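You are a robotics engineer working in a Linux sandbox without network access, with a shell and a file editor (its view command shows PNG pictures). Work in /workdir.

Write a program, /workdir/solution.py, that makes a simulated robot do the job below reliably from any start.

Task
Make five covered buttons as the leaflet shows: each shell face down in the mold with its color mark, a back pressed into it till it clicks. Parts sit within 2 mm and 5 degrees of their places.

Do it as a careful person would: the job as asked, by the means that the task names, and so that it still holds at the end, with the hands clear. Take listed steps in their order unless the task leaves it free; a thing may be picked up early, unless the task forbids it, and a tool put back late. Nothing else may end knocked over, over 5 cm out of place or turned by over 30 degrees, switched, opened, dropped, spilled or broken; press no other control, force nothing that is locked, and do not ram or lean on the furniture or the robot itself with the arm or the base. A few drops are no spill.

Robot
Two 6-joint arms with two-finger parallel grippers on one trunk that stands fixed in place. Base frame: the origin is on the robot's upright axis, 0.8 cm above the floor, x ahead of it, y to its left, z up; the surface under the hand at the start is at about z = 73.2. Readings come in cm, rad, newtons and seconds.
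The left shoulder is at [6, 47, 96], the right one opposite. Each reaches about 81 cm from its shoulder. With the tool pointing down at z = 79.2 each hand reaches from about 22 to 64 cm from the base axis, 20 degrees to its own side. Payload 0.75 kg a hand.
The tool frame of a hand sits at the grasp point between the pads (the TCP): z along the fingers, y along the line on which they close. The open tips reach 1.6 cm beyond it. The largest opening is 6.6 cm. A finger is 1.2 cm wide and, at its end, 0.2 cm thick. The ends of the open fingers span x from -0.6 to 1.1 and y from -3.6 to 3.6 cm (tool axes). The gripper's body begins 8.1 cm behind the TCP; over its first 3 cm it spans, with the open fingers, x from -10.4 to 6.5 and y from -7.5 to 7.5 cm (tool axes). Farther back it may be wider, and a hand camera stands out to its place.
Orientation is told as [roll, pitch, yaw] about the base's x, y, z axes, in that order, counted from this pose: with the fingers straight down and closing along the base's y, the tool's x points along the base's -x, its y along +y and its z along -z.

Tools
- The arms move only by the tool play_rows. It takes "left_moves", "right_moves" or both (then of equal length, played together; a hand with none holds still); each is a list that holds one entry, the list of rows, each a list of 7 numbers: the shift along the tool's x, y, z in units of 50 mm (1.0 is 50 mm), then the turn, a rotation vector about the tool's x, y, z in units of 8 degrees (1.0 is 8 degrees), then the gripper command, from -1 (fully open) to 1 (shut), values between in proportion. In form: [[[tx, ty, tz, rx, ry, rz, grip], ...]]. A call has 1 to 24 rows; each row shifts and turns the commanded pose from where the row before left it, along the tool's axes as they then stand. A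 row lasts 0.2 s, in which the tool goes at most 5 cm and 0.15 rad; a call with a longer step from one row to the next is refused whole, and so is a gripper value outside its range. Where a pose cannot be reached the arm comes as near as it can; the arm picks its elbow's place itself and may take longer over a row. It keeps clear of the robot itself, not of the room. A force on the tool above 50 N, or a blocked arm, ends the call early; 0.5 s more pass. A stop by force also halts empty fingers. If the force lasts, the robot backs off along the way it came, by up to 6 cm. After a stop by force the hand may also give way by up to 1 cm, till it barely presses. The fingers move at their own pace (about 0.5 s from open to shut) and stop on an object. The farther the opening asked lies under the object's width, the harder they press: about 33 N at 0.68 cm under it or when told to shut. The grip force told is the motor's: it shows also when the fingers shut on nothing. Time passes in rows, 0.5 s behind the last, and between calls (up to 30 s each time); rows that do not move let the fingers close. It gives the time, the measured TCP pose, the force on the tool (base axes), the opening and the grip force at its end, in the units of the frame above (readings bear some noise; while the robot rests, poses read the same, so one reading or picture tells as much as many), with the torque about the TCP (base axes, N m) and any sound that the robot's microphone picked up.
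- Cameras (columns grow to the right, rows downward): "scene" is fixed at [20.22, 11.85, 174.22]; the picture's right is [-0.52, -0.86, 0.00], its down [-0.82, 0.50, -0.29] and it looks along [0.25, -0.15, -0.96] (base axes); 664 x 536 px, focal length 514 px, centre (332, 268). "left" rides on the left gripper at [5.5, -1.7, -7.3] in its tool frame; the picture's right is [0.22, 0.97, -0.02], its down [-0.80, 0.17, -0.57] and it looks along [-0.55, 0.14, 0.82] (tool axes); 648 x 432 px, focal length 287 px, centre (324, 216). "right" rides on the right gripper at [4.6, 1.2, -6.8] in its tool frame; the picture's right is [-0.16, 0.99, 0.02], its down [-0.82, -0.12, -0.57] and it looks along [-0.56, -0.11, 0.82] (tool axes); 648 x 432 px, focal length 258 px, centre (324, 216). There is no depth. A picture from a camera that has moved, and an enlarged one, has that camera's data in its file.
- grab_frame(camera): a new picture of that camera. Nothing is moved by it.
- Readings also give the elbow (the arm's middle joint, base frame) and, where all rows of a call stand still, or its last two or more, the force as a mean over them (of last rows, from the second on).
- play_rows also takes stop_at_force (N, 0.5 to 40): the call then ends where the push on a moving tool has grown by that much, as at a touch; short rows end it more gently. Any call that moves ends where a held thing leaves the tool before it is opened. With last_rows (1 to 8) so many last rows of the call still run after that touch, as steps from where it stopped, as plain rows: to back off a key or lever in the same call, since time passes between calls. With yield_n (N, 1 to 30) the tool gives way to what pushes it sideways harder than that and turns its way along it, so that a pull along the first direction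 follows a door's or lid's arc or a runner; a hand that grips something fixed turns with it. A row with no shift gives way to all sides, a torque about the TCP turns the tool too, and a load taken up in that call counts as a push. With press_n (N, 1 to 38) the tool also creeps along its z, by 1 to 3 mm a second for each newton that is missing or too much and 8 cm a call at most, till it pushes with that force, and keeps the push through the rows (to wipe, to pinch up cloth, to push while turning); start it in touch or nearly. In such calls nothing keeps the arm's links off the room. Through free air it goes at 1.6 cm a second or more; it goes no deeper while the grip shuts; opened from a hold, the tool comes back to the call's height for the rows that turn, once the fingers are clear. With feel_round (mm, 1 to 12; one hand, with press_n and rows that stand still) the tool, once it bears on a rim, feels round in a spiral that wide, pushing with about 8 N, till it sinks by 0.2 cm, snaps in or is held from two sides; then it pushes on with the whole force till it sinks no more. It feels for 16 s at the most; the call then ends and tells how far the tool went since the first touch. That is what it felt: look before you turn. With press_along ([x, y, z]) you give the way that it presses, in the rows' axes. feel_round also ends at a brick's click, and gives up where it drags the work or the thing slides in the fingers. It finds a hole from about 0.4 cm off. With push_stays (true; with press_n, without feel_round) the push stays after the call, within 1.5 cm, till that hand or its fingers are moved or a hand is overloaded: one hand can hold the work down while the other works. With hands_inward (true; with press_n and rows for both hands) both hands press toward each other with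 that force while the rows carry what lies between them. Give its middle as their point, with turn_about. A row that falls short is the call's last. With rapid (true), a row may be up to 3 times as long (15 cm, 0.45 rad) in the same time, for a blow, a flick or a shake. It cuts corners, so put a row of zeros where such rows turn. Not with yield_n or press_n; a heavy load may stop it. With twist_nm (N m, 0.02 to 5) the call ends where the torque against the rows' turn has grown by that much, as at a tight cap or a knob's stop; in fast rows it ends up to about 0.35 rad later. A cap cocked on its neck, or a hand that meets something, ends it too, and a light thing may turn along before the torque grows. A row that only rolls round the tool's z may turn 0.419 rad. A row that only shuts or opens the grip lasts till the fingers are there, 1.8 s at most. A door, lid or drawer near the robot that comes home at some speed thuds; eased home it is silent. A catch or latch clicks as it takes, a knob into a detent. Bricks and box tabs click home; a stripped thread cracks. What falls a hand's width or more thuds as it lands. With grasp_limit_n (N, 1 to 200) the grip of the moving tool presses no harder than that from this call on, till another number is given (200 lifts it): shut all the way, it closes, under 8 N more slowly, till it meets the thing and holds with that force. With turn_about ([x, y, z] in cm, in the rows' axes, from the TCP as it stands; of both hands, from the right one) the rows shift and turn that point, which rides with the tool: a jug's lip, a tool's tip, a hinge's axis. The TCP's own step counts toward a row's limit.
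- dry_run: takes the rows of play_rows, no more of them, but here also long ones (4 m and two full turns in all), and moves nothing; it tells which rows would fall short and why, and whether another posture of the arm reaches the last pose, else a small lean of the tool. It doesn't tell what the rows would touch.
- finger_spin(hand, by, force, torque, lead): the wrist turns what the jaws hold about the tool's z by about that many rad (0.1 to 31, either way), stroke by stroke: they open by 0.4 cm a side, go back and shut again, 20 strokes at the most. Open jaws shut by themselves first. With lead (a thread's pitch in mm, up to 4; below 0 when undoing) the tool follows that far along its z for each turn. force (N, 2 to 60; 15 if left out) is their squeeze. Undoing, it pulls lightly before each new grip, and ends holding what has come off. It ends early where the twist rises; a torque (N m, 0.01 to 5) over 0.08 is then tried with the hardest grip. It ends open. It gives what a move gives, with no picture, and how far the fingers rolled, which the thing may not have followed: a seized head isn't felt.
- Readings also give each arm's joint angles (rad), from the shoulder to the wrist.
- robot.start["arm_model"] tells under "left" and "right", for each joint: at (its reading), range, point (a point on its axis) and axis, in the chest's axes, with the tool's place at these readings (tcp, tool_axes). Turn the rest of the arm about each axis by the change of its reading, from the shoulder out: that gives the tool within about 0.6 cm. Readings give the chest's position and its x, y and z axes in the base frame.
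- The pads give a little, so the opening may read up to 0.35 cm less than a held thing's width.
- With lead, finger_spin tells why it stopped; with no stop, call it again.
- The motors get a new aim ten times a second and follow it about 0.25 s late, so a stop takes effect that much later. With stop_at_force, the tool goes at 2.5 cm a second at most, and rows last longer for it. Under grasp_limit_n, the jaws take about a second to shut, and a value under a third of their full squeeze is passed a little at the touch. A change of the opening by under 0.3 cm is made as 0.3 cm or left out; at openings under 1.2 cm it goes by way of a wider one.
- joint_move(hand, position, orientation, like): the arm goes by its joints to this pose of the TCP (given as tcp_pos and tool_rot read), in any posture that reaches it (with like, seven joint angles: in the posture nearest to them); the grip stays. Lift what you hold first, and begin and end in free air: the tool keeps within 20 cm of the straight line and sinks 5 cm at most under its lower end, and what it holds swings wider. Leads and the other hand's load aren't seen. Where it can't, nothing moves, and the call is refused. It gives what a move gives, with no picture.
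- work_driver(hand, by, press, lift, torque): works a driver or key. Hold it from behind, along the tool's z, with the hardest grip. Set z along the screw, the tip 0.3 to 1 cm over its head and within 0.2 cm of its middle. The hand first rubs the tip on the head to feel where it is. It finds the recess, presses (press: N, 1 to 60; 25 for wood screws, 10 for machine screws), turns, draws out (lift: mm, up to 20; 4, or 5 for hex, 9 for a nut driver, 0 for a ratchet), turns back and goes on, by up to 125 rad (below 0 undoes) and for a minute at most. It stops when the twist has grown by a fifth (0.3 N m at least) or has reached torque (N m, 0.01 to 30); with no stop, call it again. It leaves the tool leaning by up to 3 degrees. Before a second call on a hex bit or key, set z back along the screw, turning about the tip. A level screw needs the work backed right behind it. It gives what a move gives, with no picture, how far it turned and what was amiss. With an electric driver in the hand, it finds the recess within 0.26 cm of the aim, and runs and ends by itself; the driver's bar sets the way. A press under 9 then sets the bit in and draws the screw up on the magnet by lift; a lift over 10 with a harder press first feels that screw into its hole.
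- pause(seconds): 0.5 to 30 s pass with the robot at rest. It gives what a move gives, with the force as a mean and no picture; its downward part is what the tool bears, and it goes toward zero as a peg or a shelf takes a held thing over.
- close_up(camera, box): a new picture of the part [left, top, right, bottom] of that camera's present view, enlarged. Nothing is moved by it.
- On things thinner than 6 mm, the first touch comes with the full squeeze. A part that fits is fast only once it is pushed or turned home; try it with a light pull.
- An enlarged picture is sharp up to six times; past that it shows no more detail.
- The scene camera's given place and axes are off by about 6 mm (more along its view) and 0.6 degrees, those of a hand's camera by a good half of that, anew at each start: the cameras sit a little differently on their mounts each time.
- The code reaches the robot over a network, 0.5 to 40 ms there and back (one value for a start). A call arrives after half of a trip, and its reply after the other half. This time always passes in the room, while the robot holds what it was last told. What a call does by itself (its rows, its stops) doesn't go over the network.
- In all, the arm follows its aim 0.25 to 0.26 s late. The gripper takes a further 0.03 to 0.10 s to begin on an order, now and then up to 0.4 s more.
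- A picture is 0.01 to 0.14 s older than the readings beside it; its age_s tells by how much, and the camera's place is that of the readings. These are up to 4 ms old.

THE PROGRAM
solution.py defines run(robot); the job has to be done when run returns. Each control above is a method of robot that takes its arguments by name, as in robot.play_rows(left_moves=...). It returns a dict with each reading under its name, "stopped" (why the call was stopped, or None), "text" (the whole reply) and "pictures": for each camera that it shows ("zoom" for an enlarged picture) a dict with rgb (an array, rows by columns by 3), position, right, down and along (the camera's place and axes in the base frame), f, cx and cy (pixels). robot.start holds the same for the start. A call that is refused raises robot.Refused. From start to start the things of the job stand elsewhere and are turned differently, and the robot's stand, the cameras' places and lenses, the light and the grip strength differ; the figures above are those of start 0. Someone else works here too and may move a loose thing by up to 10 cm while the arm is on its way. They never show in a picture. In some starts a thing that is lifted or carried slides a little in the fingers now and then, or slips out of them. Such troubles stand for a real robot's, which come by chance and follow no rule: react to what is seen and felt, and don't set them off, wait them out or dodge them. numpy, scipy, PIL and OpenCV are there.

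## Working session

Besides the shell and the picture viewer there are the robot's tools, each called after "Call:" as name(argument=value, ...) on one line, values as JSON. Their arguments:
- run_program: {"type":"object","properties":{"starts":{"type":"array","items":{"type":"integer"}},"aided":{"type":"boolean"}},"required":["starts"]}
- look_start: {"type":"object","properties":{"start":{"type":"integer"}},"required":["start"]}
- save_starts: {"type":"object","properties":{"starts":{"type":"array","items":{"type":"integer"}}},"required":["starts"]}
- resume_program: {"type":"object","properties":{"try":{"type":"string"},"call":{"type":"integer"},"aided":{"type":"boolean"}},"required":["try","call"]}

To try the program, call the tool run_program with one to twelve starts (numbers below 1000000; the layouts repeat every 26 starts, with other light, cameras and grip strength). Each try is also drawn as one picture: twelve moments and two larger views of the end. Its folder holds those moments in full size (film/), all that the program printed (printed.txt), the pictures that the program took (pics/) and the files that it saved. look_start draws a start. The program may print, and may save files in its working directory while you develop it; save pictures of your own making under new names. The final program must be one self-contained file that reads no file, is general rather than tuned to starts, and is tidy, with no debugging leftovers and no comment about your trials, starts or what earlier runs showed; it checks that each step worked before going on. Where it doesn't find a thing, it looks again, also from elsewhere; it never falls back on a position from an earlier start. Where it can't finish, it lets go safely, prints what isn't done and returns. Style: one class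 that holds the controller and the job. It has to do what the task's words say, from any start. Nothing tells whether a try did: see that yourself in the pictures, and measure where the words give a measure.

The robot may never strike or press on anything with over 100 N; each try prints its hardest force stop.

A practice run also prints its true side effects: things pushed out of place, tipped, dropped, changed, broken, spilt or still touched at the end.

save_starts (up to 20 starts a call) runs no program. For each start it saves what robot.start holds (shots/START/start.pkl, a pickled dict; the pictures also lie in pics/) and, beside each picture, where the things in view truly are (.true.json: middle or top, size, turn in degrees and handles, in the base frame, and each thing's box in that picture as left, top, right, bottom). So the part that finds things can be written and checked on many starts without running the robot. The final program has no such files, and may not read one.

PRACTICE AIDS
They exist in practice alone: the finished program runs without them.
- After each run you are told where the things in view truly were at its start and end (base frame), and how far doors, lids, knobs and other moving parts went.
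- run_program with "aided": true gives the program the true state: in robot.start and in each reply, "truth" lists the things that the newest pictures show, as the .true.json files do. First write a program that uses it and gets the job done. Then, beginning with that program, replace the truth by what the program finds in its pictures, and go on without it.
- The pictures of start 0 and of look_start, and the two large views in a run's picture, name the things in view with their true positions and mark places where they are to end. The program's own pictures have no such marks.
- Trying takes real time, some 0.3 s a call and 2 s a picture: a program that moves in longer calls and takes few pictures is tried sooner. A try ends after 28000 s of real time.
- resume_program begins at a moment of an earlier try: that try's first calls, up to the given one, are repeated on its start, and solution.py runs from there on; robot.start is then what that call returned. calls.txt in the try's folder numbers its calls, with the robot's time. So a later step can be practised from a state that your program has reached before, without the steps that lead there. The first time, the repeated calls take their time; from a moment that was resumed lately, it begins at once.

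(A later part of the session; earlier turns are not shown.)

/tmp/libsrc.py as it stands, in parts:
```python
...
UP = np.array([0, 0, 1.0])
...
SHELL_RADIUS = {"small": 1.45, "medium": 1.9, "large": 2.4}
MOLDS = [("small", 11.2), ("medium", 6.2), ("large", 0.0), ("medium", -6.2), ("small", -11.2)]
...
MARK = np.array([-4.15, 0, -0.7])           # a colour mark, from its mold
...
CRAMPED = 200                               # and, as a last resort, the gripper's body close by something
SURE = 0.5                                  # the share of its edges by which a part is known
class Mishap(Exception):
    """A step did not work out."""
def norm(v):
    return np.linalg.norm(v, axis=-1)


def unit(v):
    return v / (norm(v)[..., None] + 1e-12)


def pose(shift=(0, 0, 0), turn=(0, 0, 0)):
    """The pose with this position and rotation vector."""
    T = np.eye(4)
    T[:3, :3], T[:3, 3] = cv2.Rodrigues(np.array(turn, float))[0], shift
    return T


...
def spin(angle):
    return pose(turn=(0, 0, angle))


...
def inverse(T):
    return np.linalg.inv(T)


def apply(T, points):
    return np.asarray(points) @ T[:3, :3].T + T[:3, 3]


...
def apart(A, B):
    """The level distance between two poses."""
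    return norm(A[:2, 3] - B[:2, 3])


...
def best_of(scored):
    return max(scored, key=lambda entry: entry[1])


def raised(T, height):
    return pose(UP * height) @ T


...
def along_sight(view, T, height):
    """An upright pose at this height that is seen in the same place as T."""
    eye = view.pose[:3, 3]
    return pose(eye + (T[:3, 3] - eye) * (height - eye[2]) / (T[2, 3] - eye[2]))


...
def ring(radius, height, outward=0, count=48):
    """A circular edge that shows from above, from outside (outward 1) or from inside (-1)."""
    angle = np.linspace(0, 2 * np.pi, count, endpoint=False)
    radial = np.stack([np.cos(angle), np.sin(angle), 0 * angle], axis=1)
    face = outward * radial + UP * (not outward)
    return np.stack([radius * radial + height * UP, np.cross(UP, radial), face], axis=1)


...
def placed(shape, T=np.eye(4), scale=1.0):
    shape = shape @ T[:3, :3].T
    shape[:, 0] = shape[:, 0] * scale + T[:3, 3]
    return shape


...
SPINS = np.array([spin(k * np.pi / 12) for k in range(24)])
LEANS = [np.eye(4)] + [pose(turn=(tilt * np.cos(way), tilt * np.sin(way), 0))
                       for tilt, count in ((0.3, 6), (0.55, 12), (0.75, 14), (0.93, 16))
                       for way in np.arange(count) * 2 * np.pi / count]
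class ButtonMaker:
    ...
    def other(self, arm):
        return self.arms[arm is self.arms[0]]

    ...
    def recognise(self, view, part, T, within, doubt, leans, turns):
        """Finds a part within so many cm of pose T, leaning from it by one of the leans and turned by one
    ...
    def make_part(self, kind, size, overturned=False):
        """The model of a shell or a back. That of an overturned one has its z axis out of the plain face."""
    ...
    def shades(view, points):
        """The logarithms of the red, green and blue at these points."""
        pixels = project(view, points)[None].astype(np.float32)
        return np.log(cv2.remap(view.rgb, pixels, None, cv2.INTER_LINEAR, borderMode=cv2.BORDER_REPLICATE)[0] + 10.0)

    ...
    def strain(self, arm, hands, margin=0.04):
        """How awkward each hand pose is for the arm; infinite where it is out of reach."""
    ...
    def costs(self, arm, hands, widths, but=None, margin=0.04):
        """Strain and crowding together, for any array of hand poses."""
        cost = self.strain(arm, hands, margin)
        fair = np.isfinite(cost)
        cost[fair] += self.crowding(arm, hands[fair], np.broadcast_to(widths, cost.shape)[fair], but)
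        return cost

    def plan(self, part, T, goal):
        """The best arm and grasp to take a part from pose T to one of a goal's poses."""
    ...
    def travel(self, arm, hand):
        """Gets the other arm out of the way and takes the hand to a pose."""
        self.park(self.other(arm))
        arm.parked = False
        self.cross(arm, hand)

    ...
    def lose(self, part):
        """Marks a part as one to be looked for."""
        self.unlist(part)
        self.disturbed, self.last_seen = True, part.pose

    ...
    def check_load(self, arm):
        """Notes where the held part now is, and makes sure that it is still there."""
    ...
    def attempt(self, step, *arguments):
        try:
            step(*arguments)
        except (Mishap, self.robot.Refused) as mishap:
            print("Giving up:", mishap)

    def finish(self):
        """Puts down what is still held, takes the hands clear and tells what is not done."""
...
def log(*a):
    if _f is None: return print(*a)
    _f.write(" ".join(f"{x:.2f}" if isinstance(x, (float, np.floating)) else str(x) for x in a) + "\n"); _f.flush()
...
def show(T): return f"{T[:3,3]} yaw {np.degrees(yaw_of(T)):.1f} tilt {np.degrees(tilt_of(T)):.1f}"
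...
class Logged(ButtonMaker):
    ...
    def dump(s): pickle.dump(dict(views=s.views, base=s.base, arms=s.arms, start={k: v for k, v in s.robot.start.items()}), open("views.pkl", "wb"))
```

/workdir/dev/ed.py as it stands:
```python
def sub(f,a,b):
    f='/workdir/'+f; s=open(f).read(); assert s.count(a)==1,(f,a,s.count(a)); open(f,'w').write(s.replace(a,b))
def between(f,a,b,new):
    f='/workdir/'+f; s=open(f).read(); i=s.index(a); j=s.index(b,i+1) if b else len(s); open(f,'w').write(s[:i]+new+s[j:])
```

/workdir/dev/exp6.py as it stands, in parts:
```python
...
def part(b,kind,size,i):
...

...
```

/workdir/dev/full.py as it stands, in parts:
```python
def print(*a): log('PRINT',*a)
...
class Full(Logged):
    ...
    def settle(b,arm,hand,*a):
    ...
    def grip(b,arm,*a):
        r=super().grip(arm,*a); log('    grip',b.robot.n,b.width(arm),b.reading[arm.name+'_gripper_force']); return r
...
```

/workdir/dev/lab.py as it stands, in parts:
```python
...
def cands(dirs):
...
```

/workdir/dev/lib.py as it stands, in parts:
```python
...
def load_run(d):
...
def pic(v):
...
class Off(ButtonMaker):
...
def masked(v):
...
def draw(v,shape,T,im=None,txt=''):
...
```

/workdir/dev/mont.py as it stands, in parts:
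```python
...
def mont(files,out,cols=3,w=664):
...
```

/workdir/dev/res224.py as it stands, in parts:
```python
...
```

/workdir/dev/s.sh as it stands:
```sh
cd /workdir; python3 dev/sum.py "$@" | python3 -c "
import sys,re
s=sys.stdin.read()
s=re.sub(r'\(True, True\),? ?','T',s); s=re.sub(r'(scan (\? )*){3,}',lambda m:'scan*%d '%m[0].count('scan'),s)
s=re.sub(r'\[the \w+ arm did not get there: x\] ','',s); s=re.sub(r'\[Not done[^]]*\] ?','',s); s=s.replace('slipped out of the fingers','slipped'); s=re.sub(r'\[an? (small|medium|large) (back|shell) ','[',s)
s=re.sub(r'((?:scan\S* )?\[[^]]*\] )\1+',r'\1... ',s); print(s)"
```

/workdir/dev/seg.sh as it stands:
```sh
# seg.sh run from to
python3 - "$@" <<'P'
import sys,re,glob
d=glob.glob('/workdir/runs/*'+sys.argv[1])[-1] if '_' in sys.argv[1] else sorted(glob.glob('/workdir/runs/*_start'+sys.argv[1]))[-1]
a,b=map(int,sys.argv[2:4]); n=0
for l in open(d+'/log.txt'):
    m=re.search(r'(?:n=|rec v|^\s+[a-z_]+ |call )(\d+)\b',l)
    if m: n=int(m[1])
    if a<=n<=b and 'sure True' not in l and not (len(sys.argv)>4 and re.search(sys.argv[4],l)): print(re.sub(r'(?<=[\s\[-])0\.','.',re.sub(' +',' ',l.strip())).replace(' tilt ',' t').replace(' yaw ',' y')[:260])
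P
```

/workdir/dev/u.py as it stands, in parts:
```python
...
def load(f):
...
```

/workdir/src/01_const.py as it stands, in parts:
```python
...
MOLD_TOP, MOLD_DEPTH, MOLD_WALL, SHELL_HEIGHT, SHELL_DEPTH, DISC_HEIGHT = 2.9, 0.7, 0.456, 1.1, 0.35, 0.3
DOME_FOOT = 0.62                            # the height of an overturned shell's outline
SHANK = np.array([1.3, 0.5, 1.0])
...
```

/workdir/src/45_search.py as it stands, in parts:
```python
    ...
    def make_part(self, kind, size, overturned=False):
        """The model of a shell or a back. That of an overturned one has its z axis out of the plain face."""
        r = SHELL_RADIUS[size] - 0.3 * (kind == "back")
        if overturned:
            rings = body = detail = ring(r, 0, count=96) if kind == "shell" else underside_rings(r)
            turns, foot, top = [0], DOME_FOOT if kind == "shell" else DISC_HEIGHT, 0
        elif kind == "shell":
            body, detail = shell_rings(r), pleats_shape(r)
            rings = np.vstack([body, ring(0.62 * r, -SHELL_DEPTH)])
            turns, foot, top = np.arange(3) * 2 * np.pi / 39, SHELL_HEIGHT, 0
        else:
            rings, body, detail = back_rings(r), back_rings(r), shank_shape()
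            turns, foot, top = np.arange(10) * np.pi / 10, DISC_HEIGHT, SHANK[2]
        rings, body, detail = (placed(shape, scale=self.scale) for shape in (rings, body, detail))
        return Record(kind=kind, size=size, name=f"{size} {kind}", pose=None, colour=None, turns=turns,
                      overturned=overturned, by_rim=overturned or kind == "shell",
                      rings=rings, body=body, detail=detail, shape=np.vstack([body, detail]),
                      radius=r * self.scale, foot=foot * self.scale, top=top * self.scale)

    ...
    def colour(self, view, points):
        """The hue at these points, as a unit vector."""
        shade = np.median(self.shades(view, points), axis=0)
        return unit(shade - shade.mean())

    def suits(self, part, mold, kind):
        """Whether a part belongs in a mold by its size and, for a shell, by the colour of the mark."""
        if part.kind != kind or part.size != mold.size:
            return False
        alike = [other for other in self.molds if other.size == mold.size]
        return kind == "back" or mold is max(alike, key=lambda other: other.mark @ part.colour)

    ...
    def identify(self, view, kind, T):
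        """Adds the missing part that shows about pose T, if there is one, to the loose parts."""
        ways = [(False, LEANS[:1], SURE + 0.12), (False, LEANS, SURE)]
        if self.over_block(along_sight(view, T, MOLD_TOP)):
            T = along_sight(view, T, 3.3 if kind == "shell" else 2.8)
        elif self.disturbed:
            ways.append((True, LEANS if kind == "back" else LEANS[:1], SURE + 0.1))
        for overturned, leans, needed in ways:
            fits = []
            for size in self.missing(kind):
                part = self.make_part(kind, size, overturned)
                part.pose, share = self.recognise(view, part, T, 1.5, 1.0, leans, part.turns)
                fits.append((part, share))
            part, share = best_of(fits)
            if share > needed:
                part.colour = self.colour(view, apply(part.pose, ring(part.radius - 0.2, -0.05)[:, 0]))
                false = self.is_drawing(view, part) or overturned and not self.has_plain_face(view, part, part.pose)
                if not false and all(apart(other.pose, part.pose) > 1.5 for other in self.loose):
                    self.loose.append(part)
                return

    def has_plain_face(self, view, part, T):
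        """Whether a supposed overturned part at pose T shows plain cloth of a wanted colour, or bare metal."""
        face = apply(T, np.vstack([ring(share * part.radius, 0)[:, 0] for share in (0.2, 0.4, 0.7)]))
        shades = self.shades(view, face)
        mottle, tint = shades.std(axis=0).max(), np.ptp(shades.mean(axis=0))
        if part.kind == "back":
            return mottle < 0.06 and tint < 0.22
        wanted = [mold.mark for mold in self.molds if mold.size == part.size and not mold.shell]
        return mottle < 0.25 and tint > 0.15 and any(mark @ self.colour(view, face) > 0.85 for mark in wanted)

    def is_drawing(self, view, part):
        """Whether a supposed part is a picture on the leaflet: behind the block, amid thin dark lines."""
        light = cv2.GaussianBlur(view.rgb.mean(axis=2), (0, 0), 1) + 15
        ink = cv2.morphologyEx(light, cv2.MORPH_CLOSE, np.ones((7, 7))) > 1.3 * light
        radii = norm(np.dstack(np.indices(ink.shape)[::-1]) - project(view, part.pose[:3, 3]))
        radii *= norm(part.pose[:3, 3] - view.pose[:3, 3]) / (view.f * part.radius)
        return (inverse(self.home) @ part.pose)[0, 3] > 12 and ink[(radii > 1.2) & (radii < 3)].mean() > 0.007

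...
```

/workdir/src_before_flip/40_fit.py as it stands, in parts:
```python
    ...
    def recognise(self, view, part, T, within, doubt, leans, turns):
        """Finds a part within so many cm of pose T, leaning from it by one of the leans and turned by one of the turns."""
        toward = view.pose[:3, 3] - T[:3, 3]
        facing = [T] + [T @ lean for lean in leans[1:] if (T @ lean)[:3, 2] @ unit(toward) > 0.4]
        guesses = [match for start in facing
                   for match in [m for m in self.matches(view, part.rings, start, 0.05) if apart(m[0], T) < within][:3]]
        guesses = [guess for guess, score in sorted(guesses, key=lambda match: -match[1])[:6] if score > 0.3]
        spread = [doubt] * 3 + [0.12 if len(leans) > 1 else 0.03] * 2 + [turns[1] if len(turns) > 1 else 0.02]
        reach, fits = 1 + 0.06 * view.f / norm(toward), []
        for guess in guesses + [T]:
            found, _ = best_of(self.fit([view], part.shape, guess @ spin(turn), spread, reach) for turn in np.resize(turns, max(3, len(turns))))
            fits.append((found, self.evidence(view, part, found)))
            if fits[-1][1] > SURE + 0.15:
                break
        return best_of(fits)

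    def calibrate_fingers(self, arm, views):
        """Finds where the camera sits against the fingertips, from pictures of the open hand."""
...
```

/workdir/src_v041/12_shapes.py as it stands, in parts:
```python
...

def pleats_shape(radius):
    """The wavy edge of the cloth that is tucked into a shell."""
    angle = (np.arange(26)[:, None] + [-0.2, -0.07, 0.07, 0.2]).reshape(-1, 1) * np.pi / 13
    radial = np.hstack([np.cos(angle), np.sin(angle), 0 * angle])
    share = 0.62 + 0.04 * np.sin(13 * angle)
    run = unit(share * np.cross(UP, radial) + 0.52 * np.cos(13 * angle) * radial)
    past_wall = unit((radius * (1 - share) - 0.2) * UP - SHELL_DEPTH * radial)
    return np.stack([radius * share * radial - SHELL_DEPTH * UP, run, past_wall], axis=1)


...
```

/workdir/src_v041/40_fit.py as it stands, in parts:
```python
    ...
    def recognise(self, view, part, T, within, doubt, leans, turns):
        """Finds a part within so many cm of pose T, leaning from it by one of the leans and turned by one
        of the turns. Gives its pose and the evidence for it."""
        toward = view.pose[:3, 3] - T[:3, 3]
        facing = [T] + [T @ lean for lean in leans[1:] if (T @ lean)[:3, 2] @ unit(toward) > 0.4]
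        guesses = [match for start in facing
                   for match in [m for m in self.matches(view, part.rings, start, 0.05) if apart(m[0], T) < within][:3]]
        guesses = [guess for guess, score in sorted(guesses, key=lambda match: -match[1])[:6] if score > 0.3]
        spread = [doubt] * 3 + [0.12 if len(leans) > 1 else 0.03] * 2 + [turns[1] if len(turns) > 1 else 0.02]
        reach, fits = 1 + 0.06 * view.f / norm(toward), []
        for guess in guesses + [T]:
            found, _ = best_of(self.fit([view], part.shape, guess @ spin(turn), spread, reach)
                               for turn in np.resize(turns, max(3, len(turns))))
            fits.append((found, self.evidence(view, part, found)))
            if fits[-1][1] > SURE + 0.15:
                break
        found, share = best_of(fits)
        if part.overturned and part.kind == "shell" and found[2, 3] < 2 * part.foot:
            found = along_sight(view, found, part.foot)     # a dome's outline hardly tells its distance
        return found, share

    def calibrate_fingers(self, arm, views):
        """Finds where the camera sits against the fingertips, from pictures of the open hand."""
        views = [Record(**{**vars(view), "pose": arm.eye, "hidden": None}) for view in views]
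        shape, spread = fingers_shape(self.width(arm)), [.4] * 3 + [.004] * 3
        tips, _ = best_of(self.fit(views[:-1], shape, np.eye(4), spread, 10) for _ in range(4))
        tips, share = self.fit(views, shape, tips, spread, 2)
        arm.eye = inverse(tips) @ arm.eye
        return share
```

```bash
cd /workdir && sh dev/s.sh runs/043_* runs/044_* | cut -c1-2500; grep -n "tilt 1[5-8][0-9]" runs/043_start224/log.txt | cut -c1-150 | head -24; echo; grep -n "tilt 1[5-8][0-9]" runs/044_start224/log.txt | cut -c1-150| head -20
```

```text
== runs/043_start224 
 34 11.2s scan*17 [is not to be found] ... [Giving up: a small shell does not get to its seat] | 594 -11.2s l6p15> r2p10 | 650 -11.2b scan r1p10 | 690 6.2s l2p20 | 726 -6.2s l6p5> r2p20 
 783 6.2b r8p5> l3p25 HF0.09/0 [does not show clearly in the fingers] HF0.09/0 scan l3p25 | 882 -6.2b r2p20 | 923 0.0s l3p35 | 953 0.0b r5p40 ? 
 1015 11.2s scan*17 [is not to be found] ... [Giving up: a small shell does not get to its seat] 
 1558 0.0b 
 END [(False, False), TTTT]
== runs/044_start224 
 34 11.2s scan*17 [is not to be found] ... [Giving up: a small shell does not get to its seat] | 597 0.0s l6p35 
 625 0.0b scan r5p40 S[-0.0, -0.15, 0.03] 93.1 t0.0 
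 673 11.2s scan scan l24p60 l29p55 ? scan l2p10 | 745 11.2b r7p10> l2p15 HT0.37/1 
 814 0.0b [All five buttons are made.] 
 END [TTTTT]

62:    rec v38 small shell 1 ([56.33 25.98  1.64] yaw 0.0 tilt 1.2 0.48) true [55.88 26.06] d3.0 yaw 97 tilt 180
108:    rec v47 small shell 1 ([56.22 26.    1.74] yaw -0.0 tilt 1.2 0.47) true [55.88 26.06] d3.0 yaw 97 tilt 180
142:    rec v57 small shell 1 ([56.24 26.12  1.84] yaw 0.0 tilt 2.9 0.50) true [55.88 26.06] d3.0 yaw 97 tilt 180
227:    rec v87 small shell 1 ([56.08 25.91  1.84] yaw -0.0 tilt 3.2 0.41) true [55.88 26.06] d3.0 yaw 97 tilt 180
492:    rec v179 small shell 1 ([56.26 25.99  1.61] yaw -0.0 tilt 0.6 0.54) true [55.88 26.06] d3.0 yaw 97 tilt 180
515:    rec v189 small shell 1 ([56.22 25.99  1.72] yaw -0.0 tilt 0.9 0.47) true [55.88 26.06] d3.0 yaw 97 tilt 180
538:    rec v199 small shell 1 ([56.23 26.19  1.92] yaw -0.0 tilt 3.9 0.57) true [55.88 26.06] d3.0 yaw 97 tilt 180
888:    rec v319 small shell 1 ([56.27 25.99  1.63] yaw -0.0 tilt 1.8 0.53) true [55.88 26.06] d3.0 yaw 97 tilt 180
911:    rec v329 small shell 1 ([56.79 26.09  0.65] yaw 0.0 tilt 0.0 0.52) true [55.88 26.06] d3.0 yaw 97 tilt 180
930:    rec v338 small shell 1 ([56.23 26.17  1.91] yaw -0.0 tilt 1.7 0.55) true [55.88 26.06] d3.0 yaw 97 tilt 180
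1007:    rec v367 small shell 1 ([56.56 26.23  1.3 ] yaw -0.0 tilt 1.1 0.45) true [55.88 26.06] d3.0 yaw 97 tilt 180
1267:    rec v458 small shell 1 ([56.33 25.96  1.52] yaw -0.0 tilt 1.8 0.50) true [55.88 26.06] d3.0 yaw 97 tilt 180
1290:    rec v468 small shell 1 ([56.8  26.09  0.65] yaw 0.0 tilt 0.0 0.54) true [55.88 26.06] d3.0 yaw 97 tilt 180
1309:    rec v477 small shell 1 ([56.22 26.19  1.92] yaw 0.0 tilt 3.1 0.55) true [55.88 26.06] d3.0 yaw 97 tilt 180
1388:    rec v506 small shell 1 ([56.22 26.13  1.53] yaw -0.0 tilt 1.7 0.43) true [55.88 26.06] d3.0 yaw 97 tilt 180
1954:    rec v1019 small shell 1 ([56.12 26.01  1.87] yaw -0.0 tilt 1.3 0.55) true [55.88 26.06] d3.0 yaw 97 tilt 180
1969:    rec v1024 small shell 1 ([69.73 28.63  0.65] yaw 0.0 tilt 0.0 0.98) true [55.88 26.06] d3.0 yaw 97 tilt 180
1981:    rec v1029 small shell 1 ([55.64 25.96  2.72] yaw 0.0 tilt 3.4 0.58) true [55.88 26.06] d3.0 yaw 97 tilt 180
1993:    rec v1033 small shell 1 ([69.79 28.81  0.65] yaw 0.0 tilt 0.0 0.98) true [55.88 26.06] d3.0 yaw 97 tilt 180
2008:    rec v1039 small shell 1 ([56.23 26.29  2.04] yaw -0.0 tilt 1.6 0.53) true [55.88 26.06] d3.0 yaw 97 tilt 180
2019:    rec v1043 small shell 1 ([69.47 28.17  0.65] yaw 0.0 tilt 0.0 0.92) true [55.88 26.06] d3.0 yaw 97 tilt 180
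2070:    rec v1058 small shell 1 ([69.42 28.61  0.65] yaw 0.0 tilt 0.0 0.97) true [55.88 26.06] d3.0 yaw 97 tilt 180
2076:    rec v1060 small shell 1 ([81.19 23.04  1.94] yaw 18.4 tilt 2.1 0.39) true [55.88 26.06] d3.0 yaw 97 tilt 180
2077:    rec v1060 small shell 49 ([81.18 22.94  1.96] yaw 2.0 tilt 7.5 0.43) true [55.88 26.06] d3.0 yaw 97 tilt 180

58:    rec v37 small shell 1 ([53.67 26.01  1.79] yaw -0.0 tilt 0.7 0.54) true [53.43 26.04] d3.0 yaw 97 tilt 180
80:    rec v41 small shell 1 ([67.2  28.65  0.65] yaw 0.0 tilt 0.0 0.98) true [53.43 26.04] d3.0 yaw 97 tilt 180
113:    rec v47 small shell 1 ([53.03 25.94  2.91] yaw 0.0 tilt 3.0 0.56) true [53.43 26.04] d3.0 yaw 97 tilt 180
132:    rec v51 small shell 1 ([67.24 28.8   0.65] yaw 0.0 tilt 0.0 0.98) true [53.43 26.04] d3.0 yaw 97 tilt 180
149:    rec v57 small shell 1 ([53.7  26.07  1.79] yaw -0.0 tilt 2.0 0.51) true [53.43 26.04] d3.0 yaw 97 tilt 180
160:    rec v61 small shell 1 ([66.89 28.12  0.65] yaw 0.0 tilt 0.0 0.95) true [53.43 26.04] d3.0 yaw 97 tilt 180
211:    rec v77 small shell 1 ([66.86 28.58  0.65] yaw 0.0 tilt 0.0 0.67) true [53.43 26.04] d3.0 yaw 97 tilt 180
215:    rec v78 small shell 49 ([78.71 22.92  1.83] yaw 3.1 tilt 7.7 0.42) true [53.43 26.04] d3.0 yaw 97 tilt 180
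216:    rec v78 small shell 1 ([79.13 23.16  1.62] yaw 0.0 tilt 2.5 0.57) true [53.43 26.04] d3.0 yaw 97 tilt 180
233:    rec v84 small shell 1 ([54.13 26.08  1.33] yaw -0.0 tilt 0.5 0.52) true [53.43 26.04] d3.0 yaw 97 tilt 180
238:    rec v86 small shell 1 ([67.74 29.01  0.65] yaw 0.0 tilt 0.0 0.89) true [53.43 26.04] d3.0 yaw 97 tilt 180
256:    rec v93 small shell 1 ([53.89 26.19  1.47] yaw 0.0 tilt 0.1 0.51) true [53.43 26.04] d3.0 yaw 97 tilt 180
259:    rec v94 small shell 1 ([49.98 33.25  1.36] yaw -0.0 tilt 2.0 0.36) true [53.43 26.04] d3.0 yaw 97 tilt 180
268:    rec v97 small shell 1 ([67.47 29.33  0.65] yaw 0.0 tilt 0.0 0.92) true [53.43 26.04] d3.0 yaw 97 tilt 180
289:    rec v103 small shell 1 ([66.78 28.51  0.65] yaw 0.0 tilt 0.0 0.84) true [53.43 26.04] d3.0 yaw 97 tilt 180
302:    rec v107 small shell 49 ([77.52 19.82  1.93] yaw -0.2 tilt 19.3 0.43) true [53.43 26.04] d3.0 yaw 97 tilt 180
303:    rec v107 small shell 1 ([77.49 20.15  2.2 ] yaw -0.0 tilt 3.0 0.58) true [53.43 26.04] d3.0 yaw 97 tilt 180
309:    rec v109 small shell 1 ([87.27 47.93  3.17] yaw 0.0 tilt 2.8 0.35) true [53.43 26.04] d3.0 yaw 97 tilt 180
315:    rec v112 small shell 1 ([80.6  20.49  2.02] yaw -0.0 tilt 1.3 0.46) true [53.43 26.04] d3.0 yaw 97 tilt 180
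318:    rec v114 small shell 1 ([78.39 23.44  2.24] yaw 11.6 tilt 3.6 0.40) true [53.43 26.04] d3.0 yaw 97 tilt 180
```

```bash
cd /workdir/dev && cat > t_dome.py <<'E'
from lib import *
D,V=load_run('/workdir/runs/043_start224'); ims=[]
for n in (38,47,57,87,179,329,1019,1029,1024):
    v=masked(V[n]); kind,size,T,_,_,_,(F,s),sc=v.rec[-1]; b=Off(sc); p=b.make_part(kind,size,True)
    e=v.pose[:3,3]-F[:3,3]
    ims.append(draw(v,p.shape,F,txt=f'{n} {s:.2f} el{np.degrees(np.arcsin(e[2]/norm(e))):.0f} d{norm(e):.0f}'))
mont(ims,'/tmp/m.png',3,480)
D,V=load_run('/workdir/runs/044_start224'); last=None
for n,v in V.items():
    for t in v.truth:
        if t['name']=='medium button back' and t['centre'][1]>0:
            s=(t['centre'],t['tilt'],t['size'])
            if s!=last: print(n,s); last=s
E
python3 t_dome.py | tail -12; cd ..; sh dev/seg.sh 044_start224 597 672 "rec v\|colour\|fit_block" | grep -v "rec v\|fit_block\|colour" | head -50
```

```text
3 ([53.9, 5.9, 78.8], 0, [3.4, 3.4, 1.4])
PRINT Trying again: a small shell is not to be found
PRINT Giving up: a small shell does not get to its seat
complete n=597 t=2040 cpu=489 mold-11.2 shell
complete n=597 t=2040 cpu=489 mold-11.2 back
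complete n=597 t=2040 cpu=489 mold6.2 shell
complete n=597 t=2040 cpu=489 mold-6.2 shell
complete n=597 t=2040 cpu=489 mold6.2 back
complete n=597 t=2040 cpu=489 mold-6.2 back
complete n=597 t=2040 cpu=489 mold0.0 shell
take n=597 t=2040 cpu=489 large shell mold0.0
route 597 large shell mold0.0 -> plan(left 6.0 w5.0 pitch35 skew0 z-.04 rest=False)
stays 603 True part .57 [-.09 .06 .04]
settle 606 3 [ .03 -.04 .18] Fz -5.70
settle 610 4 [ .02 -.04 .07] Fz -7.80
grip 611 4.93 21.10
seat_shell n=611 t=2061 cpu=490 left mold0.0
held 615 True [.76 .76 .76] [ .07 -.07 .08] [-1. 1. .] [53.04 5.16 6.48] y14.8 t1.1 true [52.84 5.17] d5.0 y-123 t1
stays 617 True block .63 [-.03 .02 .04]
settle 618 1 [-. .04 .12] Fz 3.00
settle 619 1 [ .01 .06 -.02] Fz 3.50
grip 621 6.21 .10
SEATED large shell mold0.0 [-.02 -. -.05] y15.0 t.0
complete n=625 t=2069 cpu=491 mold0.0 back
scan n=627 t=2075 cpu=491 right back
take n=630 t=2075 cpu=495 large back mold0.0
route 630 large back mold0.0 -> plan(right 5.0 w0.5 pitch40 skew0 z0.51 rest=False)
stays 636 True part .53 [ .01 -.02 .01]
settle 637 1 [ .07 -. .17] Fz 2.70
settle 641 4 [.12 .02 .01] Fz 3.10
grip 642 .43 20.60
press_back n=642 t=2092 cpu=496 right mold0.0
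held 647 True [.75 .75 .75] [.08 .07 .01] [ . . -.] [52.84 5.41 6.6 ] y90.1 t.5 true [52.73 5.36] d4.4 y-90 t1
stays 649 True block .71 [ .05 -.04 .01]
settle 654 5 [.03 .04 .2 ] Fz -3.40
settle 657 3 [ .07 -.07 . ] Fz 3.10
press 658 [ .06 -.07 .11] [5.8, 2.9, 7.4]
press 659 [ .05 -.08 .09] [-7.0, -4.9, 11.0]
press 660 [ .04 -.08 .07] [-1.3, -1.4, 15.4]
press 661 [ .03 -.08 .06] [-11.1, -7.6, 19.6]
press 662 [ .03 -.07 .06] [-2.6, -2.2, 23.0]
press 663 [ .02 -.09 .04] [.8, 1.0, 25.8]
press 664 [ . -.09 .02] [-1.8, -2.9, 28.5]
!! call 665 None ['heard: snap']
press 665 [ .01 -.16 -.08] [-4.4, -2.3, 32.9]
press 666 [-.01 -.25 -.25] [-9.3, -7.2, 33.5]
grip 669 1.71 .10
```

View /tmp/m.png

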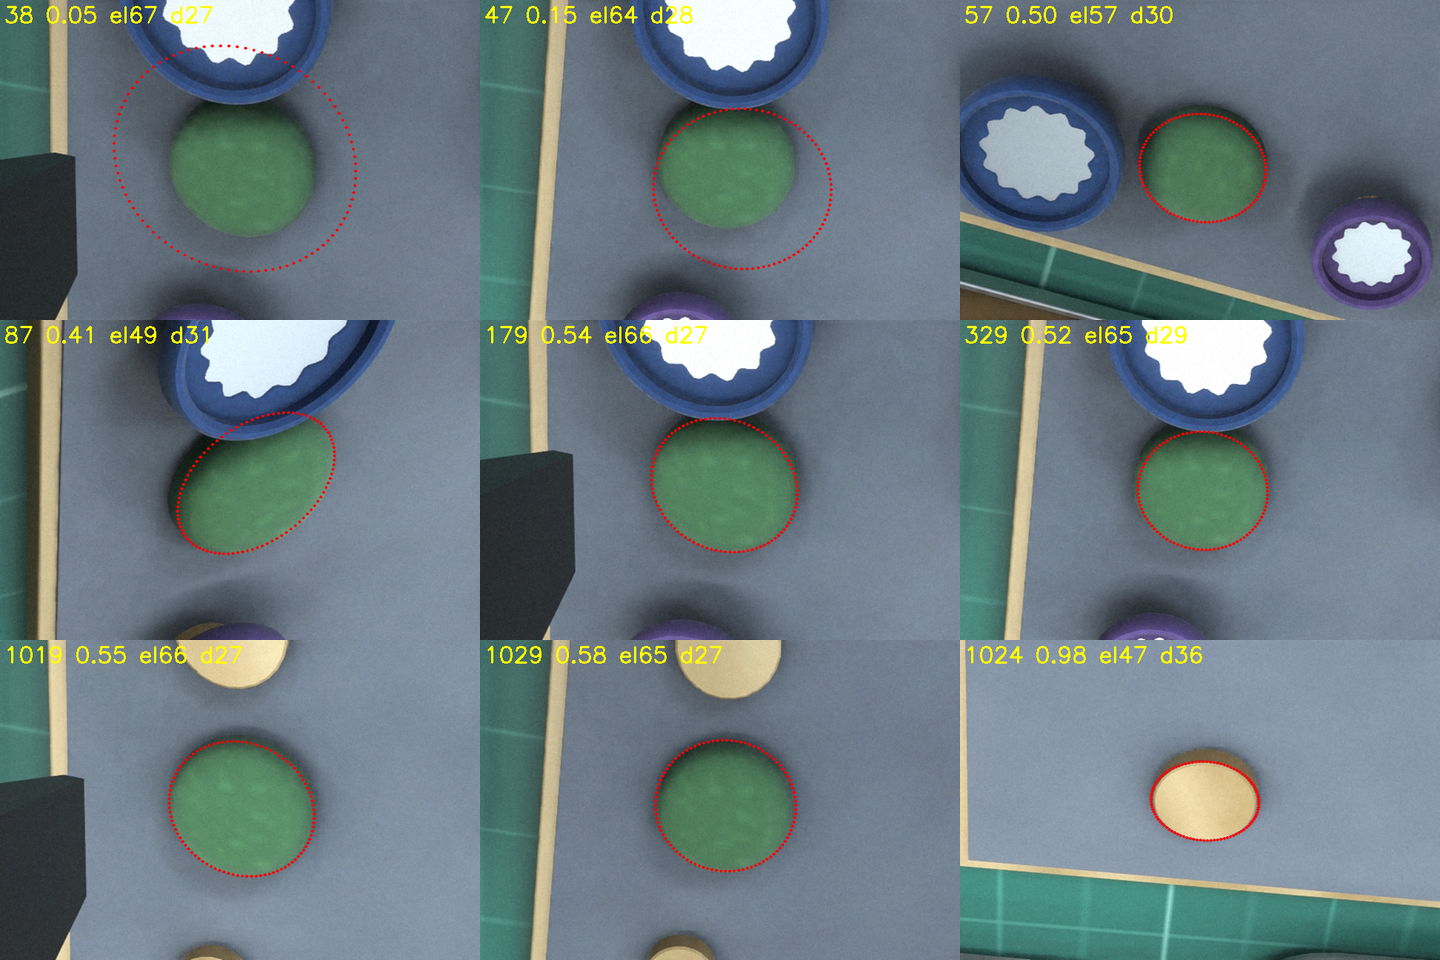

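```bash
cd /workdir/dev && cat > t_dome2.py <<'E'
from lib import *
import lib
if not os.path.exists('/tmp/domes.pkl'):
    out=[]
    for d in sorted(glob.glob('/workdir/runs/0[2-4]*')):
        if not os.path.exists(d+'/views.pkl') or not os.path.exists(d+'/log.txt') or 'tilt 180' not in open(d+'/log.txt').read(): continue
        try: D,V=load_run(d)
        except Exception: continue
        got=[]
        for n,v in V.items():
            if not getattr(v,'rec',None) or v.rec[0][0]!='shell': continue
            T,sc=v.rec[0][2],v.rec[0][-1]
            for t in v.truth or []:
                if t['name']=='button shell' and t['tilt']>170:
                    c=apply(D['base'],t['centre']); blk=[u for u in D['start'].get('truth') or [] if u['name']=='mold block']
                    if not blk: continue
                    z=t['centre'][2]-(blk[0]['centre'][2]-blk[0]['size'][2]/2)
                    if norm(along_sight(v,T,z)[:2,3]-c[:2])<1.8 and not any(norm(v.pose[:3,3]-g[0].pose[:3,3])<1.5 for g in got):
                        size=min(SHELL_RADIUS,key=lambda s:abs(2*SHELL_RADIUS[s]*sc-t['size'][0])); got.append((v,T,sc,size,z,d[-12:],v.rec[0][3:5]))
        out+=got[:12]
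    pickle.dump(out,open('/tmp/domes.pkl','wb'))
out=pickle.load(open('/tmp/domes.pkl','rb'))
def dome(r,drop,dr=0): return np.vstack([ring(r-dr,0,-1,96),ring(r,-drop,1,96)])+np.outer((0,0,.11),UP)
R=[]
for v,T,sc,size,z,d,(within,doubt) in out:
    masked(v); b=Off(sc); row=[]
    for drop in (0,.35,.45,.55,.65):
        p=b.make_part('shell',size,True); p.rings=p.body=p.detail=placed(dome(SHELL_RADIUS[size],drop),scale=sc); p.shape=np.vstack([p.body,p.body]); p.overturned=False
        F,s=b.recognise(v,p,pose(T[:3,3]),1.5,1.0,LEANS[:1],[0]); row+=[s,F[2,3]-z]
    e=v.pose[:3,3]-F[:3,3]; R.append(row)
    print(d,v.n,size,'z%.1f el%.0f d%.0f'%(z,np.degrees(np.arcsin(e[2]/norm(e))),norm(e)),np.array(row[::2]),np.array(row[1::2]))
R=np.array(R); print(R[:,::2].mean(0),(R[:,::2]>.6).mean(0),np.median(R[:,1::2],0),R[:,1::2].std(0))
E
python3 t_dome2.py | tail -50
```

```text
/031_start39 84 small z0.6 el76 d28 [0.66 0.75 0.74 0.75 0.71] [ 0.08  0.24  0.17  0.07 -0.04]
/031_start39 105 small z0.6 el56 d32 [0.57 0.73 0.74 0.71 0.74] [1.45 1.71 1.47 1.15 0.16]
/031_start39 110 small z0.6 el48 d36 [0.61 0.53 0.64 0.63 0.62] [0.39 1.92 0.52 0.3  0.08]
/031_start39 118 small z0.6 el52 d33 [0.68 0.54 0.71 0.72 0.7 ] [ 0.19  1.97  0.3   0.15 -0.04]
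/031_start39 146 small z0.6 el34 d42 [0.5  0.59 0.76 0.67 0.86] [2.51 2.37 0.9  1.66 0.24]
/031_start39 156 small z0.6 el43 d39 [0.64 0.53 0.68 0.7  0.7 ] [0.2  1.82 0.59 0.36 0.14]
/031_start39 167 small z0.6 el42 d38 [0.51 0.69 0.72 0.71 0.68] [1.79 0.61 0.37 0.19 0.06]
/031_start39 243 small z0.6 el66 d29 [0.67 0.87 0.88 0.89 0.87] [ 1.43  0.45  0.3   0.12 -0.07]
/031_start39 1763 small z0.6 el43 d33 [0.51 0.5  0.54 0.7  0.59] [1.49 1.6  1.32 0.18 0.58]
/032_start38 75 small z0.5 el52 d34 [0.6  0.67 0.75 0.74 0.73] [-0.7   0.68  0.32  0.13 -0.03]
/032_start38 91 small z0.5 el57 d31 [0.54 0.67 0.66 0.69 0.67] [ 0.22  0.39  0.27  0.13 -0.02]
/032_start38 578 medium z0.5 el64 d29 [0.8  0.87 0.89 0.89 0.88] [ 0.14  0.18  0.12  0.05 -0.02]
/032_start38 582 medium z0.5 el71 d18 [0.86 0.9  0.91 0.91 0.91] [ 0.02  0.03  0.01 -0.02 -0.05]
/032_start38 741 large z0.5 el82 d18 [0.93 0.93 0.93 0.93 0.93] [0.04 0.05 0.05 0.05 0.05]
/033_start37 84 small z0.5 el63 d30 [0.69 0.86 0.88 0.88 0.88] [1.22 0.47 0.34 0.2  0.04]
/033_start37 88 small z0.5 el79 d19 [0.68 0.74 0.74 0.75 0.75] [0.38 0.29 0.25 0.21 0.17]
/033_start37 92 small z0.5 el74 d18 [0.61 0.69 0.68 0.68 0.68] [0.36 0.3  0.25 0.2  0.14]
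/034_start37 424 small z0.5 el73 d26 [0.78 0.93 0.94 0.95 0.94] [0.61 0.32 0.25 0.17 0.06]
/034_start37 428 small z0.5 el79 d18 [0.88 0.91 0.91 0.91 0.91] [0.22 0.19 0.17 0.14 0.12]
/034_start38 292 small z0.5 el59 d30 [0.69 0.89 0.89 0.89 0.88] [-0.02  0.27  0.15  0.02 -0.14]
/034_start38 295 small z0.5 el73 d18 [0.74 0.87 0.89 0.88 0.88] [ 0.04  0.13  0.07  0.02 -0.05]
/034_start38 571 medium z0.5 el73 d18 [0.86 0.94 0.94 0.95 0.94] [ 0.06  0.07  0.05  0.02 -0.01]
/035_start39 126 small z0.6 el63 d30 [0.73 0.91 0.92 0.91 0.91] [ 0.18  0.33  0.22  0.09 -0.06]
/035_start39 130 small z0.6 el55 d18 [0.66 0.89 0.89 0.89 0.84] [0.06 0.19 0.14 0.1  0.03]
/035_start39 147 small z0.6 el80 d27 [0.82 0.91 0.92 0.92 0.92] [0.3  0.19 0.14 0.09 0.05]
/035_start39 150 small z0.6 el86 d18 [0.89 0.89 0.89 0.89 0.89] [0.07 0.07 0.07 0.07 0.07]
043_start224 38 small z1.6 el67 d28 [0.46 0.5  0.51 0.5  0.52] [0.05 0.37 0.28 0.17 0.04]
043_start224 47 small z1.6 el65 d28 [0.48 0.55 0.57 0.54 0.52] [ 0.92  0.29  0.21  0.1  -0.05]
043_start224 57 small z1.6 el57 d30 [0.5  0.71 0.71 0.68 0.71] [ 0.23  0.4   0.28  0.18 -0.  ]
043_start224 87 small z1.6 el49 d32 [0.42 0.5  0.49 0.52 0.53] [-0.17  0.38  0.25  0.07 -0.1 ]
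043_start224 1066 small z1.6 el47 d35 [0.48 0.72 0.74 0.74 0.75] [ 0.    0.52  0.32  0.13 -0.09]
044_start224 37 small z1.6 el67 d27 [0.54 0.64 0.67 0.66 0.61] [ 0.19  0.27  0.18  0.07 -0.07]
044_start224 47 small z1.6 el65 d28 [0.56 0.62 0.64 0.66 0.67] [ 1.3   0.33  0.16  0.02 -0.14]
044_start224 57 small z1.6 el56 d30 [0.51 0.67 0.68 0.68 0.7 ] [ 0.18  0.34  0.22  0.09 -0.07]
044_start224 84 small z1.6 el47 d35 [0.52 0.77 0.79 0.79 0.79] [-0.3   0.55  0.33  0.11 -0.13]
044_start224 93 small z1.6 el49 d32 [0.52 0.69 0.73 0.72 0.71] [-0.38  0.45  0.28  0.16  0.  ]
044_start224 690 small z1.6 el82 d19 [0.63 0.68 0.69 0.68 0.67] [0.14 0.11 0.09 0.08 0.08]
044_start224 693 small z1.6 el77 d18 [0.63 0.7  0.69 0.68 0.7 ] [0.26 0.13 0.09 0.05 0.  ]
[0.64 0.73 0.76 0.76 0.76] [0.61 0.79 0.89 0.92 0.89] [ 0.19  0.33  0.25  0.12 -0.  ] [0.65 0.61 0.3  0.3  0.13]
```

```bash
cd /workdir && python3 - <<'E'
import sys; sys.path.insert(0,'dev')
from ed import *
sub('src/12_shapes.py','''def pleats_shape(radius):''','''def dome_rings(radius):
    """The outline of an overturned shell: the far half of its shoulder and the near half of its foot."""
    return np.vstack([ring(radius, 0, -1, 96), ring(radius, -DOME_FOOT, 1, 96)]) + np.outer((0, 0, 0.11), UP)


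def pleats_shape(radius):''')
sub('src/45_search.py','ring(r, 0, count=96) if kind','dome_rings(r) if kind')
sub('src/01_const.py',"# the height of an overturned shell's outline","# the height of an overturned shell's shoulder")
between('src/40_fit.py','''        found, share = best_of(fits)
        if part.overturned and''','    def calibrate_fingers','''        return best_of(fits)

''')
E
cd dev && cat > t_dome3.py <<'E'
from lib import *
for d in sys.argv[1:]:
    D,V=load_run(d); marks=[]
    for l in open(d+'/log.txt'):
        if 'colour' in l and len(marks)<6: marks.append(np.array(l.split('[')[1].split(']')[0].split(),float))
    done=[]; cnt=0
    for n,v in V.items():
        if not getattr(v,'rec',None) or v.rec[0][4]!=1.0 or v.rec[0][0]!='shell': continue
        kind,_,T,*_,sc=v.rec[0]
        if any(norm(e-v.pose[:3,3])<3 and apart(T,t)<1 for e,t in done): continue
        done.append((v.pose[:3,3],T)); masked(v); b=Off(sc); cnt+=1
        true=[t for t in v.truth if 'button shell' in t['name'] and t['tilt']>60 and norm(apply(D['base'],t['centre'])[:2]-T[:2,3])<3]
        b.molds=[Record(size=s,mark=m,shell=None) for s,m in zip(('large','medium','small','small','medium') if marks[0][0]>.7 else ('small','medium','large','large','medium','small'),marks)]
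        for size in SHELL_RADIUS:
            p=b.make_part(kind,size,True); p.pose,s=b.recognise(v,p,T,1.5,1.0,LEANS[:1],p.turns)
            if s>.35:
                ok=b.has_plain_face(v,p,p.pose)
                if ok!=bool(true): print(d[-12:],n,p.name,show(p.pose),f'{s:.2f}',ok,'TRUE' if true else 'false')
        v.rgb=v.slopes=v.fields=v.hidden=None
    print(d,cnt)
E
(python3 t_dome3.py ../runs/043_start224 ../runs/032_start38 ../runs/035_start39 > /tmp/a.txt &  python3 t_dome3.py ../runs/044_start224 ../runs/031_start39 > /tmp/b.txt; wait); cat /tmp/a.txt /tmp/b.txt | cut -c1-140 | head -40
```

```text
043_start224 117 medium shell [ 67.41 -17.89   2.62] yaw 0.0 tilt 3.3 0.87 True false
043_start224 121 medium shell [ 67.44 -17.9    2.6 ] yaw 0.0 tilt 3.2 0.86 True false
043_start224 149 medium shell [ 67.6  -18.5    2.66] yaw 0.0 tilt 4.1 0.91 True false
043_start224 271 medium shell [ 67.94 -18.36   2.77] yaw 0.1 tilt 3.9 0.86 True false
043_start224 281 medium shell [ 67.64 -18.32   2.35] yaw 0.0 tilt 4.1 0.91 True false
043_start224 289 medium shell [ 67.61 -18.48   2.65] yaw 0.0 tilt 4.1 0.89 True false
../runs/043_start224 181
/032_start38 188 medium shell [76.21 25.53  1.68] yaw -0.0 tilt 0.4 0.43 True false
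/032_start38 188 large shell [75.38 25.34  2.03] yaw 0.0 tilt 0.8 0.39 True false
/032_start38 578 small shell [31.28  5.67  4.92] yaw -0.0 tilt 1.4 0.47 False TRUE
/032_start38 582 small shell [32.07  6.5   3.46] yaw 0.0 tilt 0.6 0.49 False TRUE
/032_start38 738 medium shell [30.61  4.23  4.59] yaw 0.0 tilt 1.9 0.48 False TRUE
../runs/032_start38 149
../runs/035_start39 17
044_start224 86 medium shell [65.68 28.53  2.7 ] yaw -0.0 tilt 1.9 0.40 True false
044_start224 125 medium shell [ 64.97 -17.76   2.55] yaw 0.0 tilt 3.3 0.84 True false
044_start224 139 medium shell [ 65.46 -18.3    2.65] yaw 0.1 tilt 3.7 0.86 True false
044_start224 155 medium shell [ 65.1  -18.49   2.64] yaw 0.0 tilt 4.1 0.91 True false
044_start224 271 medium shell [ 64.94 -17.94   2.55] yaw 0.0 tilt 3.2 0.86 True false
044_start224 431 medium shell [ 64.68 -18.3    2.56] yaw 0.0 tilt 3.1 0.89 True false
044_start224 577 medium shell [ 65.08 -18.49   2.66] yaw 0.0 tilt 4.1 0.91 True false
../runs/044_start224 132
/031_start39 105 small shell [54.36  9.22  0.81] yaw -0.0 tilt 1.1 0.73 False TRUE
/031_start39 146 small shell [54.06  7.29  2.06] yaw -0.0 tilt 0.8 0.67 True false
/031_start39 147 small shell [52.63 10.83  4.37] yaw -0.1 tilt 3.6 0.43 False TRUE
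/031_start39 149 medium shell [70.79  8.95  2.81] yaw 0.0 tilt 2.9 0.44 True false
/031_start39 167 medium shell [53.52  7.33  3.54] yaw 0.0 tilt 1.0 0.37 False TRUE
/031_start39 168 large shell [71.49  8.96  2.34] yaw -0.0 tilt 2.9 0.42 True false
/031_start39 815 small shell [54.15  6.27  2.75] yaw -0.0 tilt 1.8 0.55 True false
/031_start39 1678 medium shell [53.94  7.83  3.01] yaw 0.0 tilt 1.6 0.36 False TRUE
../runs/031_start39 218
```

```bash
cd /workdir/dev && cat > t_dome4.py <<'E'
from lib import *
import re
def chroma(v,P):
    s=np.median(Off.shades(v,P),axis=0); return s-s.mean()
rows={}
for d in sorted(glob.glob('/workdir/runs/03[1-9]*')+glob.glob('/workdir/runs/04*')):
    if not os.path.exists(d+'/views.pkl'): continue
    try: D,V=load_run(d)
    except Exception: continue
    L=open(d+'/log.txt').read().split('\n'); idx=[i for i,l in enumerate(L) if 'colour' in l and 'fit_block' in L[i-1]][:2]
    recs=[v for v in V.values() if getattr(v,'rec',None)]
    if len(idx)<2 or not recs: continue
    sc=recs[0].rec[0][-1]; marks={}
    for i in idx:
        m=re.search(r'\(v(\d+) v\d+\).*-> \(\[([^]]*)\] yaw (\S+)',L[i-1]); v=pic(V[int(m[1])]); T=pose(np.array(m[2].split(),float))@spin(np.radians(float(m[3])))
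        for s,a in MOLDS:
            if a*(1 if v.arm=='left' else -1)>=0: marks[s,a]=chroma(v,apply(T,ring(.3,0)[:,0]+(MARK+(0,a,0))*sc))
    k=0
    for v in recs:
        r=max(v.rec,key=lambda r:r[6][1]); kind,size,_,_,doubt,_,(F,s),_=r
        if doubt!=1.0 or s<.62 or k>14: continue
        t=[t for t in v.truth or [] if 'button '+kind in t['name'] and norm(apply(D['base'],t['centre'])[:2]-F[:2,3])<1.5 and t['tilt']<40]
        if not t: continue
        pic(v); R=SHELL_RADIUS[size]*sc; k+=1
        if kind=='shell':
            c=chroma(v,apply(F,ring(R-.2,-.05)[:,0])); key=max((q for q in marks if q[0]==size),key=lambda q:unit(marks[q])@c); m=marks[key]
            rows.setdefault(key,[]).append((norm(m),norm(c),c@m/(m@m),unit(c)@unit(m)))
        else:
            P=apply(F,np.vstack([ring(q*(R-.3),0)[:,0] for q in (.2,.4,.7)])); c=chroma(v,P)
            rows.setdefault('back',[]).append((norm(c),max([c@m/(m@m) for m in marks.values() if unit(c)@unit(m)>.85]+[0]),Off.shades(v,P).std(0).max()))
        v.rgb=None
for k,r in rows.items(): r=np.array(r); print(k,len(r),'min',r.min(0),'med',np.median(r,0),'max',r.max(0))
E
python3 t_dome4.py
```

```text
('small', 11.2) 39 min [0.04 0.18 0.67 0.93] med [0.24 0.23 0.97 0.99] max [0.29 0.3  5.01 1.  ]
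('medium', -6.2) 36 min [0.28 0.46 0.58 0.98] med [0.64 0.62 1.01 1.  ] max [0.81 0.76 2.19 1.  ]
('large', 0.0) 33 min [ 0.09  0.38 -0.38 -0.06] med [0.53 0.5  0.97 0.99] max [0.64 0.57 1.16 1.  ]
('medium', 6.2) 31 min [0.03 0.29 0.68 0.47] med [0.41 0.41 0.96 1.  ] max [0.61 0.52 3.93 1.  ]
('small', -11.2) 49 min [ 0.27  0.18 -0.25 -0.52] med [0.3  0.29 0.87 0.99] max [0.45 0.34 1.19 1.  ]
back 163 min [0.  0.  0.1] med [0.05 0.11 0.2 ] max [0.13 0.31 0.52]
```

```bash
cd /workdir && python3 - <<'E'
import sys; sys.path.insert(0,'dev')
from ed import *
f='src/45_search.py'
sub(f,'''        """The hue at these points, as a unit vector."""
        shade = np.median(self.shades(view, points), axis=0)
        return unit(shade - shade.mean())
''','''        """The colour at these points, as a vector whose direction is the hue and whose length is the saturation."""
        shade = np.median(self.shades(view, points), axis=0)
        return shade - shade.mean()
''')
sub(f,'key=lambda other: other.mark @ part.colour)','key=lambda other: unit(other.mark) @ part.colour)')
between(f,'''        shades = self.shades(view, face)
''','    def is_drawing','''        mottle, colour = self.shades(view, face).std(axis=0).max(), self.colour(view, face)
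        if part.kind == "back":
            return mottle < 0.06 and norm(colour) < 0.16
        wanted = [mold.mark for mold in self.molds if mold.size == part.size and not mold.shell]
        return mottle < 0.25 and any(unit(m) @ colour > max(0.85 * norm(colour), 0.45 * norm(m)) for m in wanted)

''')
sub(f,'ways.append((True, LEANS if kind == "back" else LEANS[:1], SURE + 0.1))','ways.append((True, LEANS, SURE + 0.1) if kind == "back" else (True, LEANS[:1], SURE))')
E
cd dev; sed -i "s/marks\[0\]\[0\]>.7/unit(marks[0])[0]>.7/" t_dome3.py
cat > dead.py <<'E'
class Dead(Full):
    """Drops the large parts and a medium back behind the block."""
    did=[]
    def install(b,arm,mold):
        p=arm.load.part
        if (p.size=='large' or mold.along==-6.2) and p.name not in b.did:
            b.did.append(p.name); cands=[]
            for x,y in product(np.arange(7,13,1.),np.arange(-12,12.1,1.)):
                T=b.block@pose((x,y,0)); T[2,3]=p.foot
                for turn in SPINS[:12:3] if p.kind=='back' else SPINS[:1]:
                    R=T@turn
                    H=raised(R,2.2)@(SPINS if p.kind=='shell' else SPINS[::12])@arm.load.held
                    c=b.costs(arm,H,arm.load.width,p,0.02)
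                    if c.min()<CRAMPED and b.strain(arm,raised(H,-2.2)).min()==np.inf:
                        k=b.plan(p,R,Record(poses=R[None],costs=np.zeros(1),margin=.04)).cost
                        if k<np.inf: cands.append((H[c.argmin()],k))
            if cands:
                hand,k=best_of(cands); log('PRINT DEAD',b.robot.n,f'{k:.0f}')
                b.travel(arm,hand); b.settle(arm,hand,.1,.1); b.grip(arm,6.6,4); b.check_load(arm) if False else None
                p.pose=hand@inverse(arm.load.held); arm.load=None; b.lose(p); raise Mishap('dropped')
        return super().install(arm,mold)
def run(robot):
    b=Dead(robot)
    try: b.attempt(b.work); b.finish()
    except Exception: log(traceback.format_exc())
    log('END',[(bool(m.shell),bool(m.back)) for m in b.molds]); b.dump()
E
cd ..; sh dev/build.sh "dev/full.py dev/res224.py"
```

```text
(no output)
```

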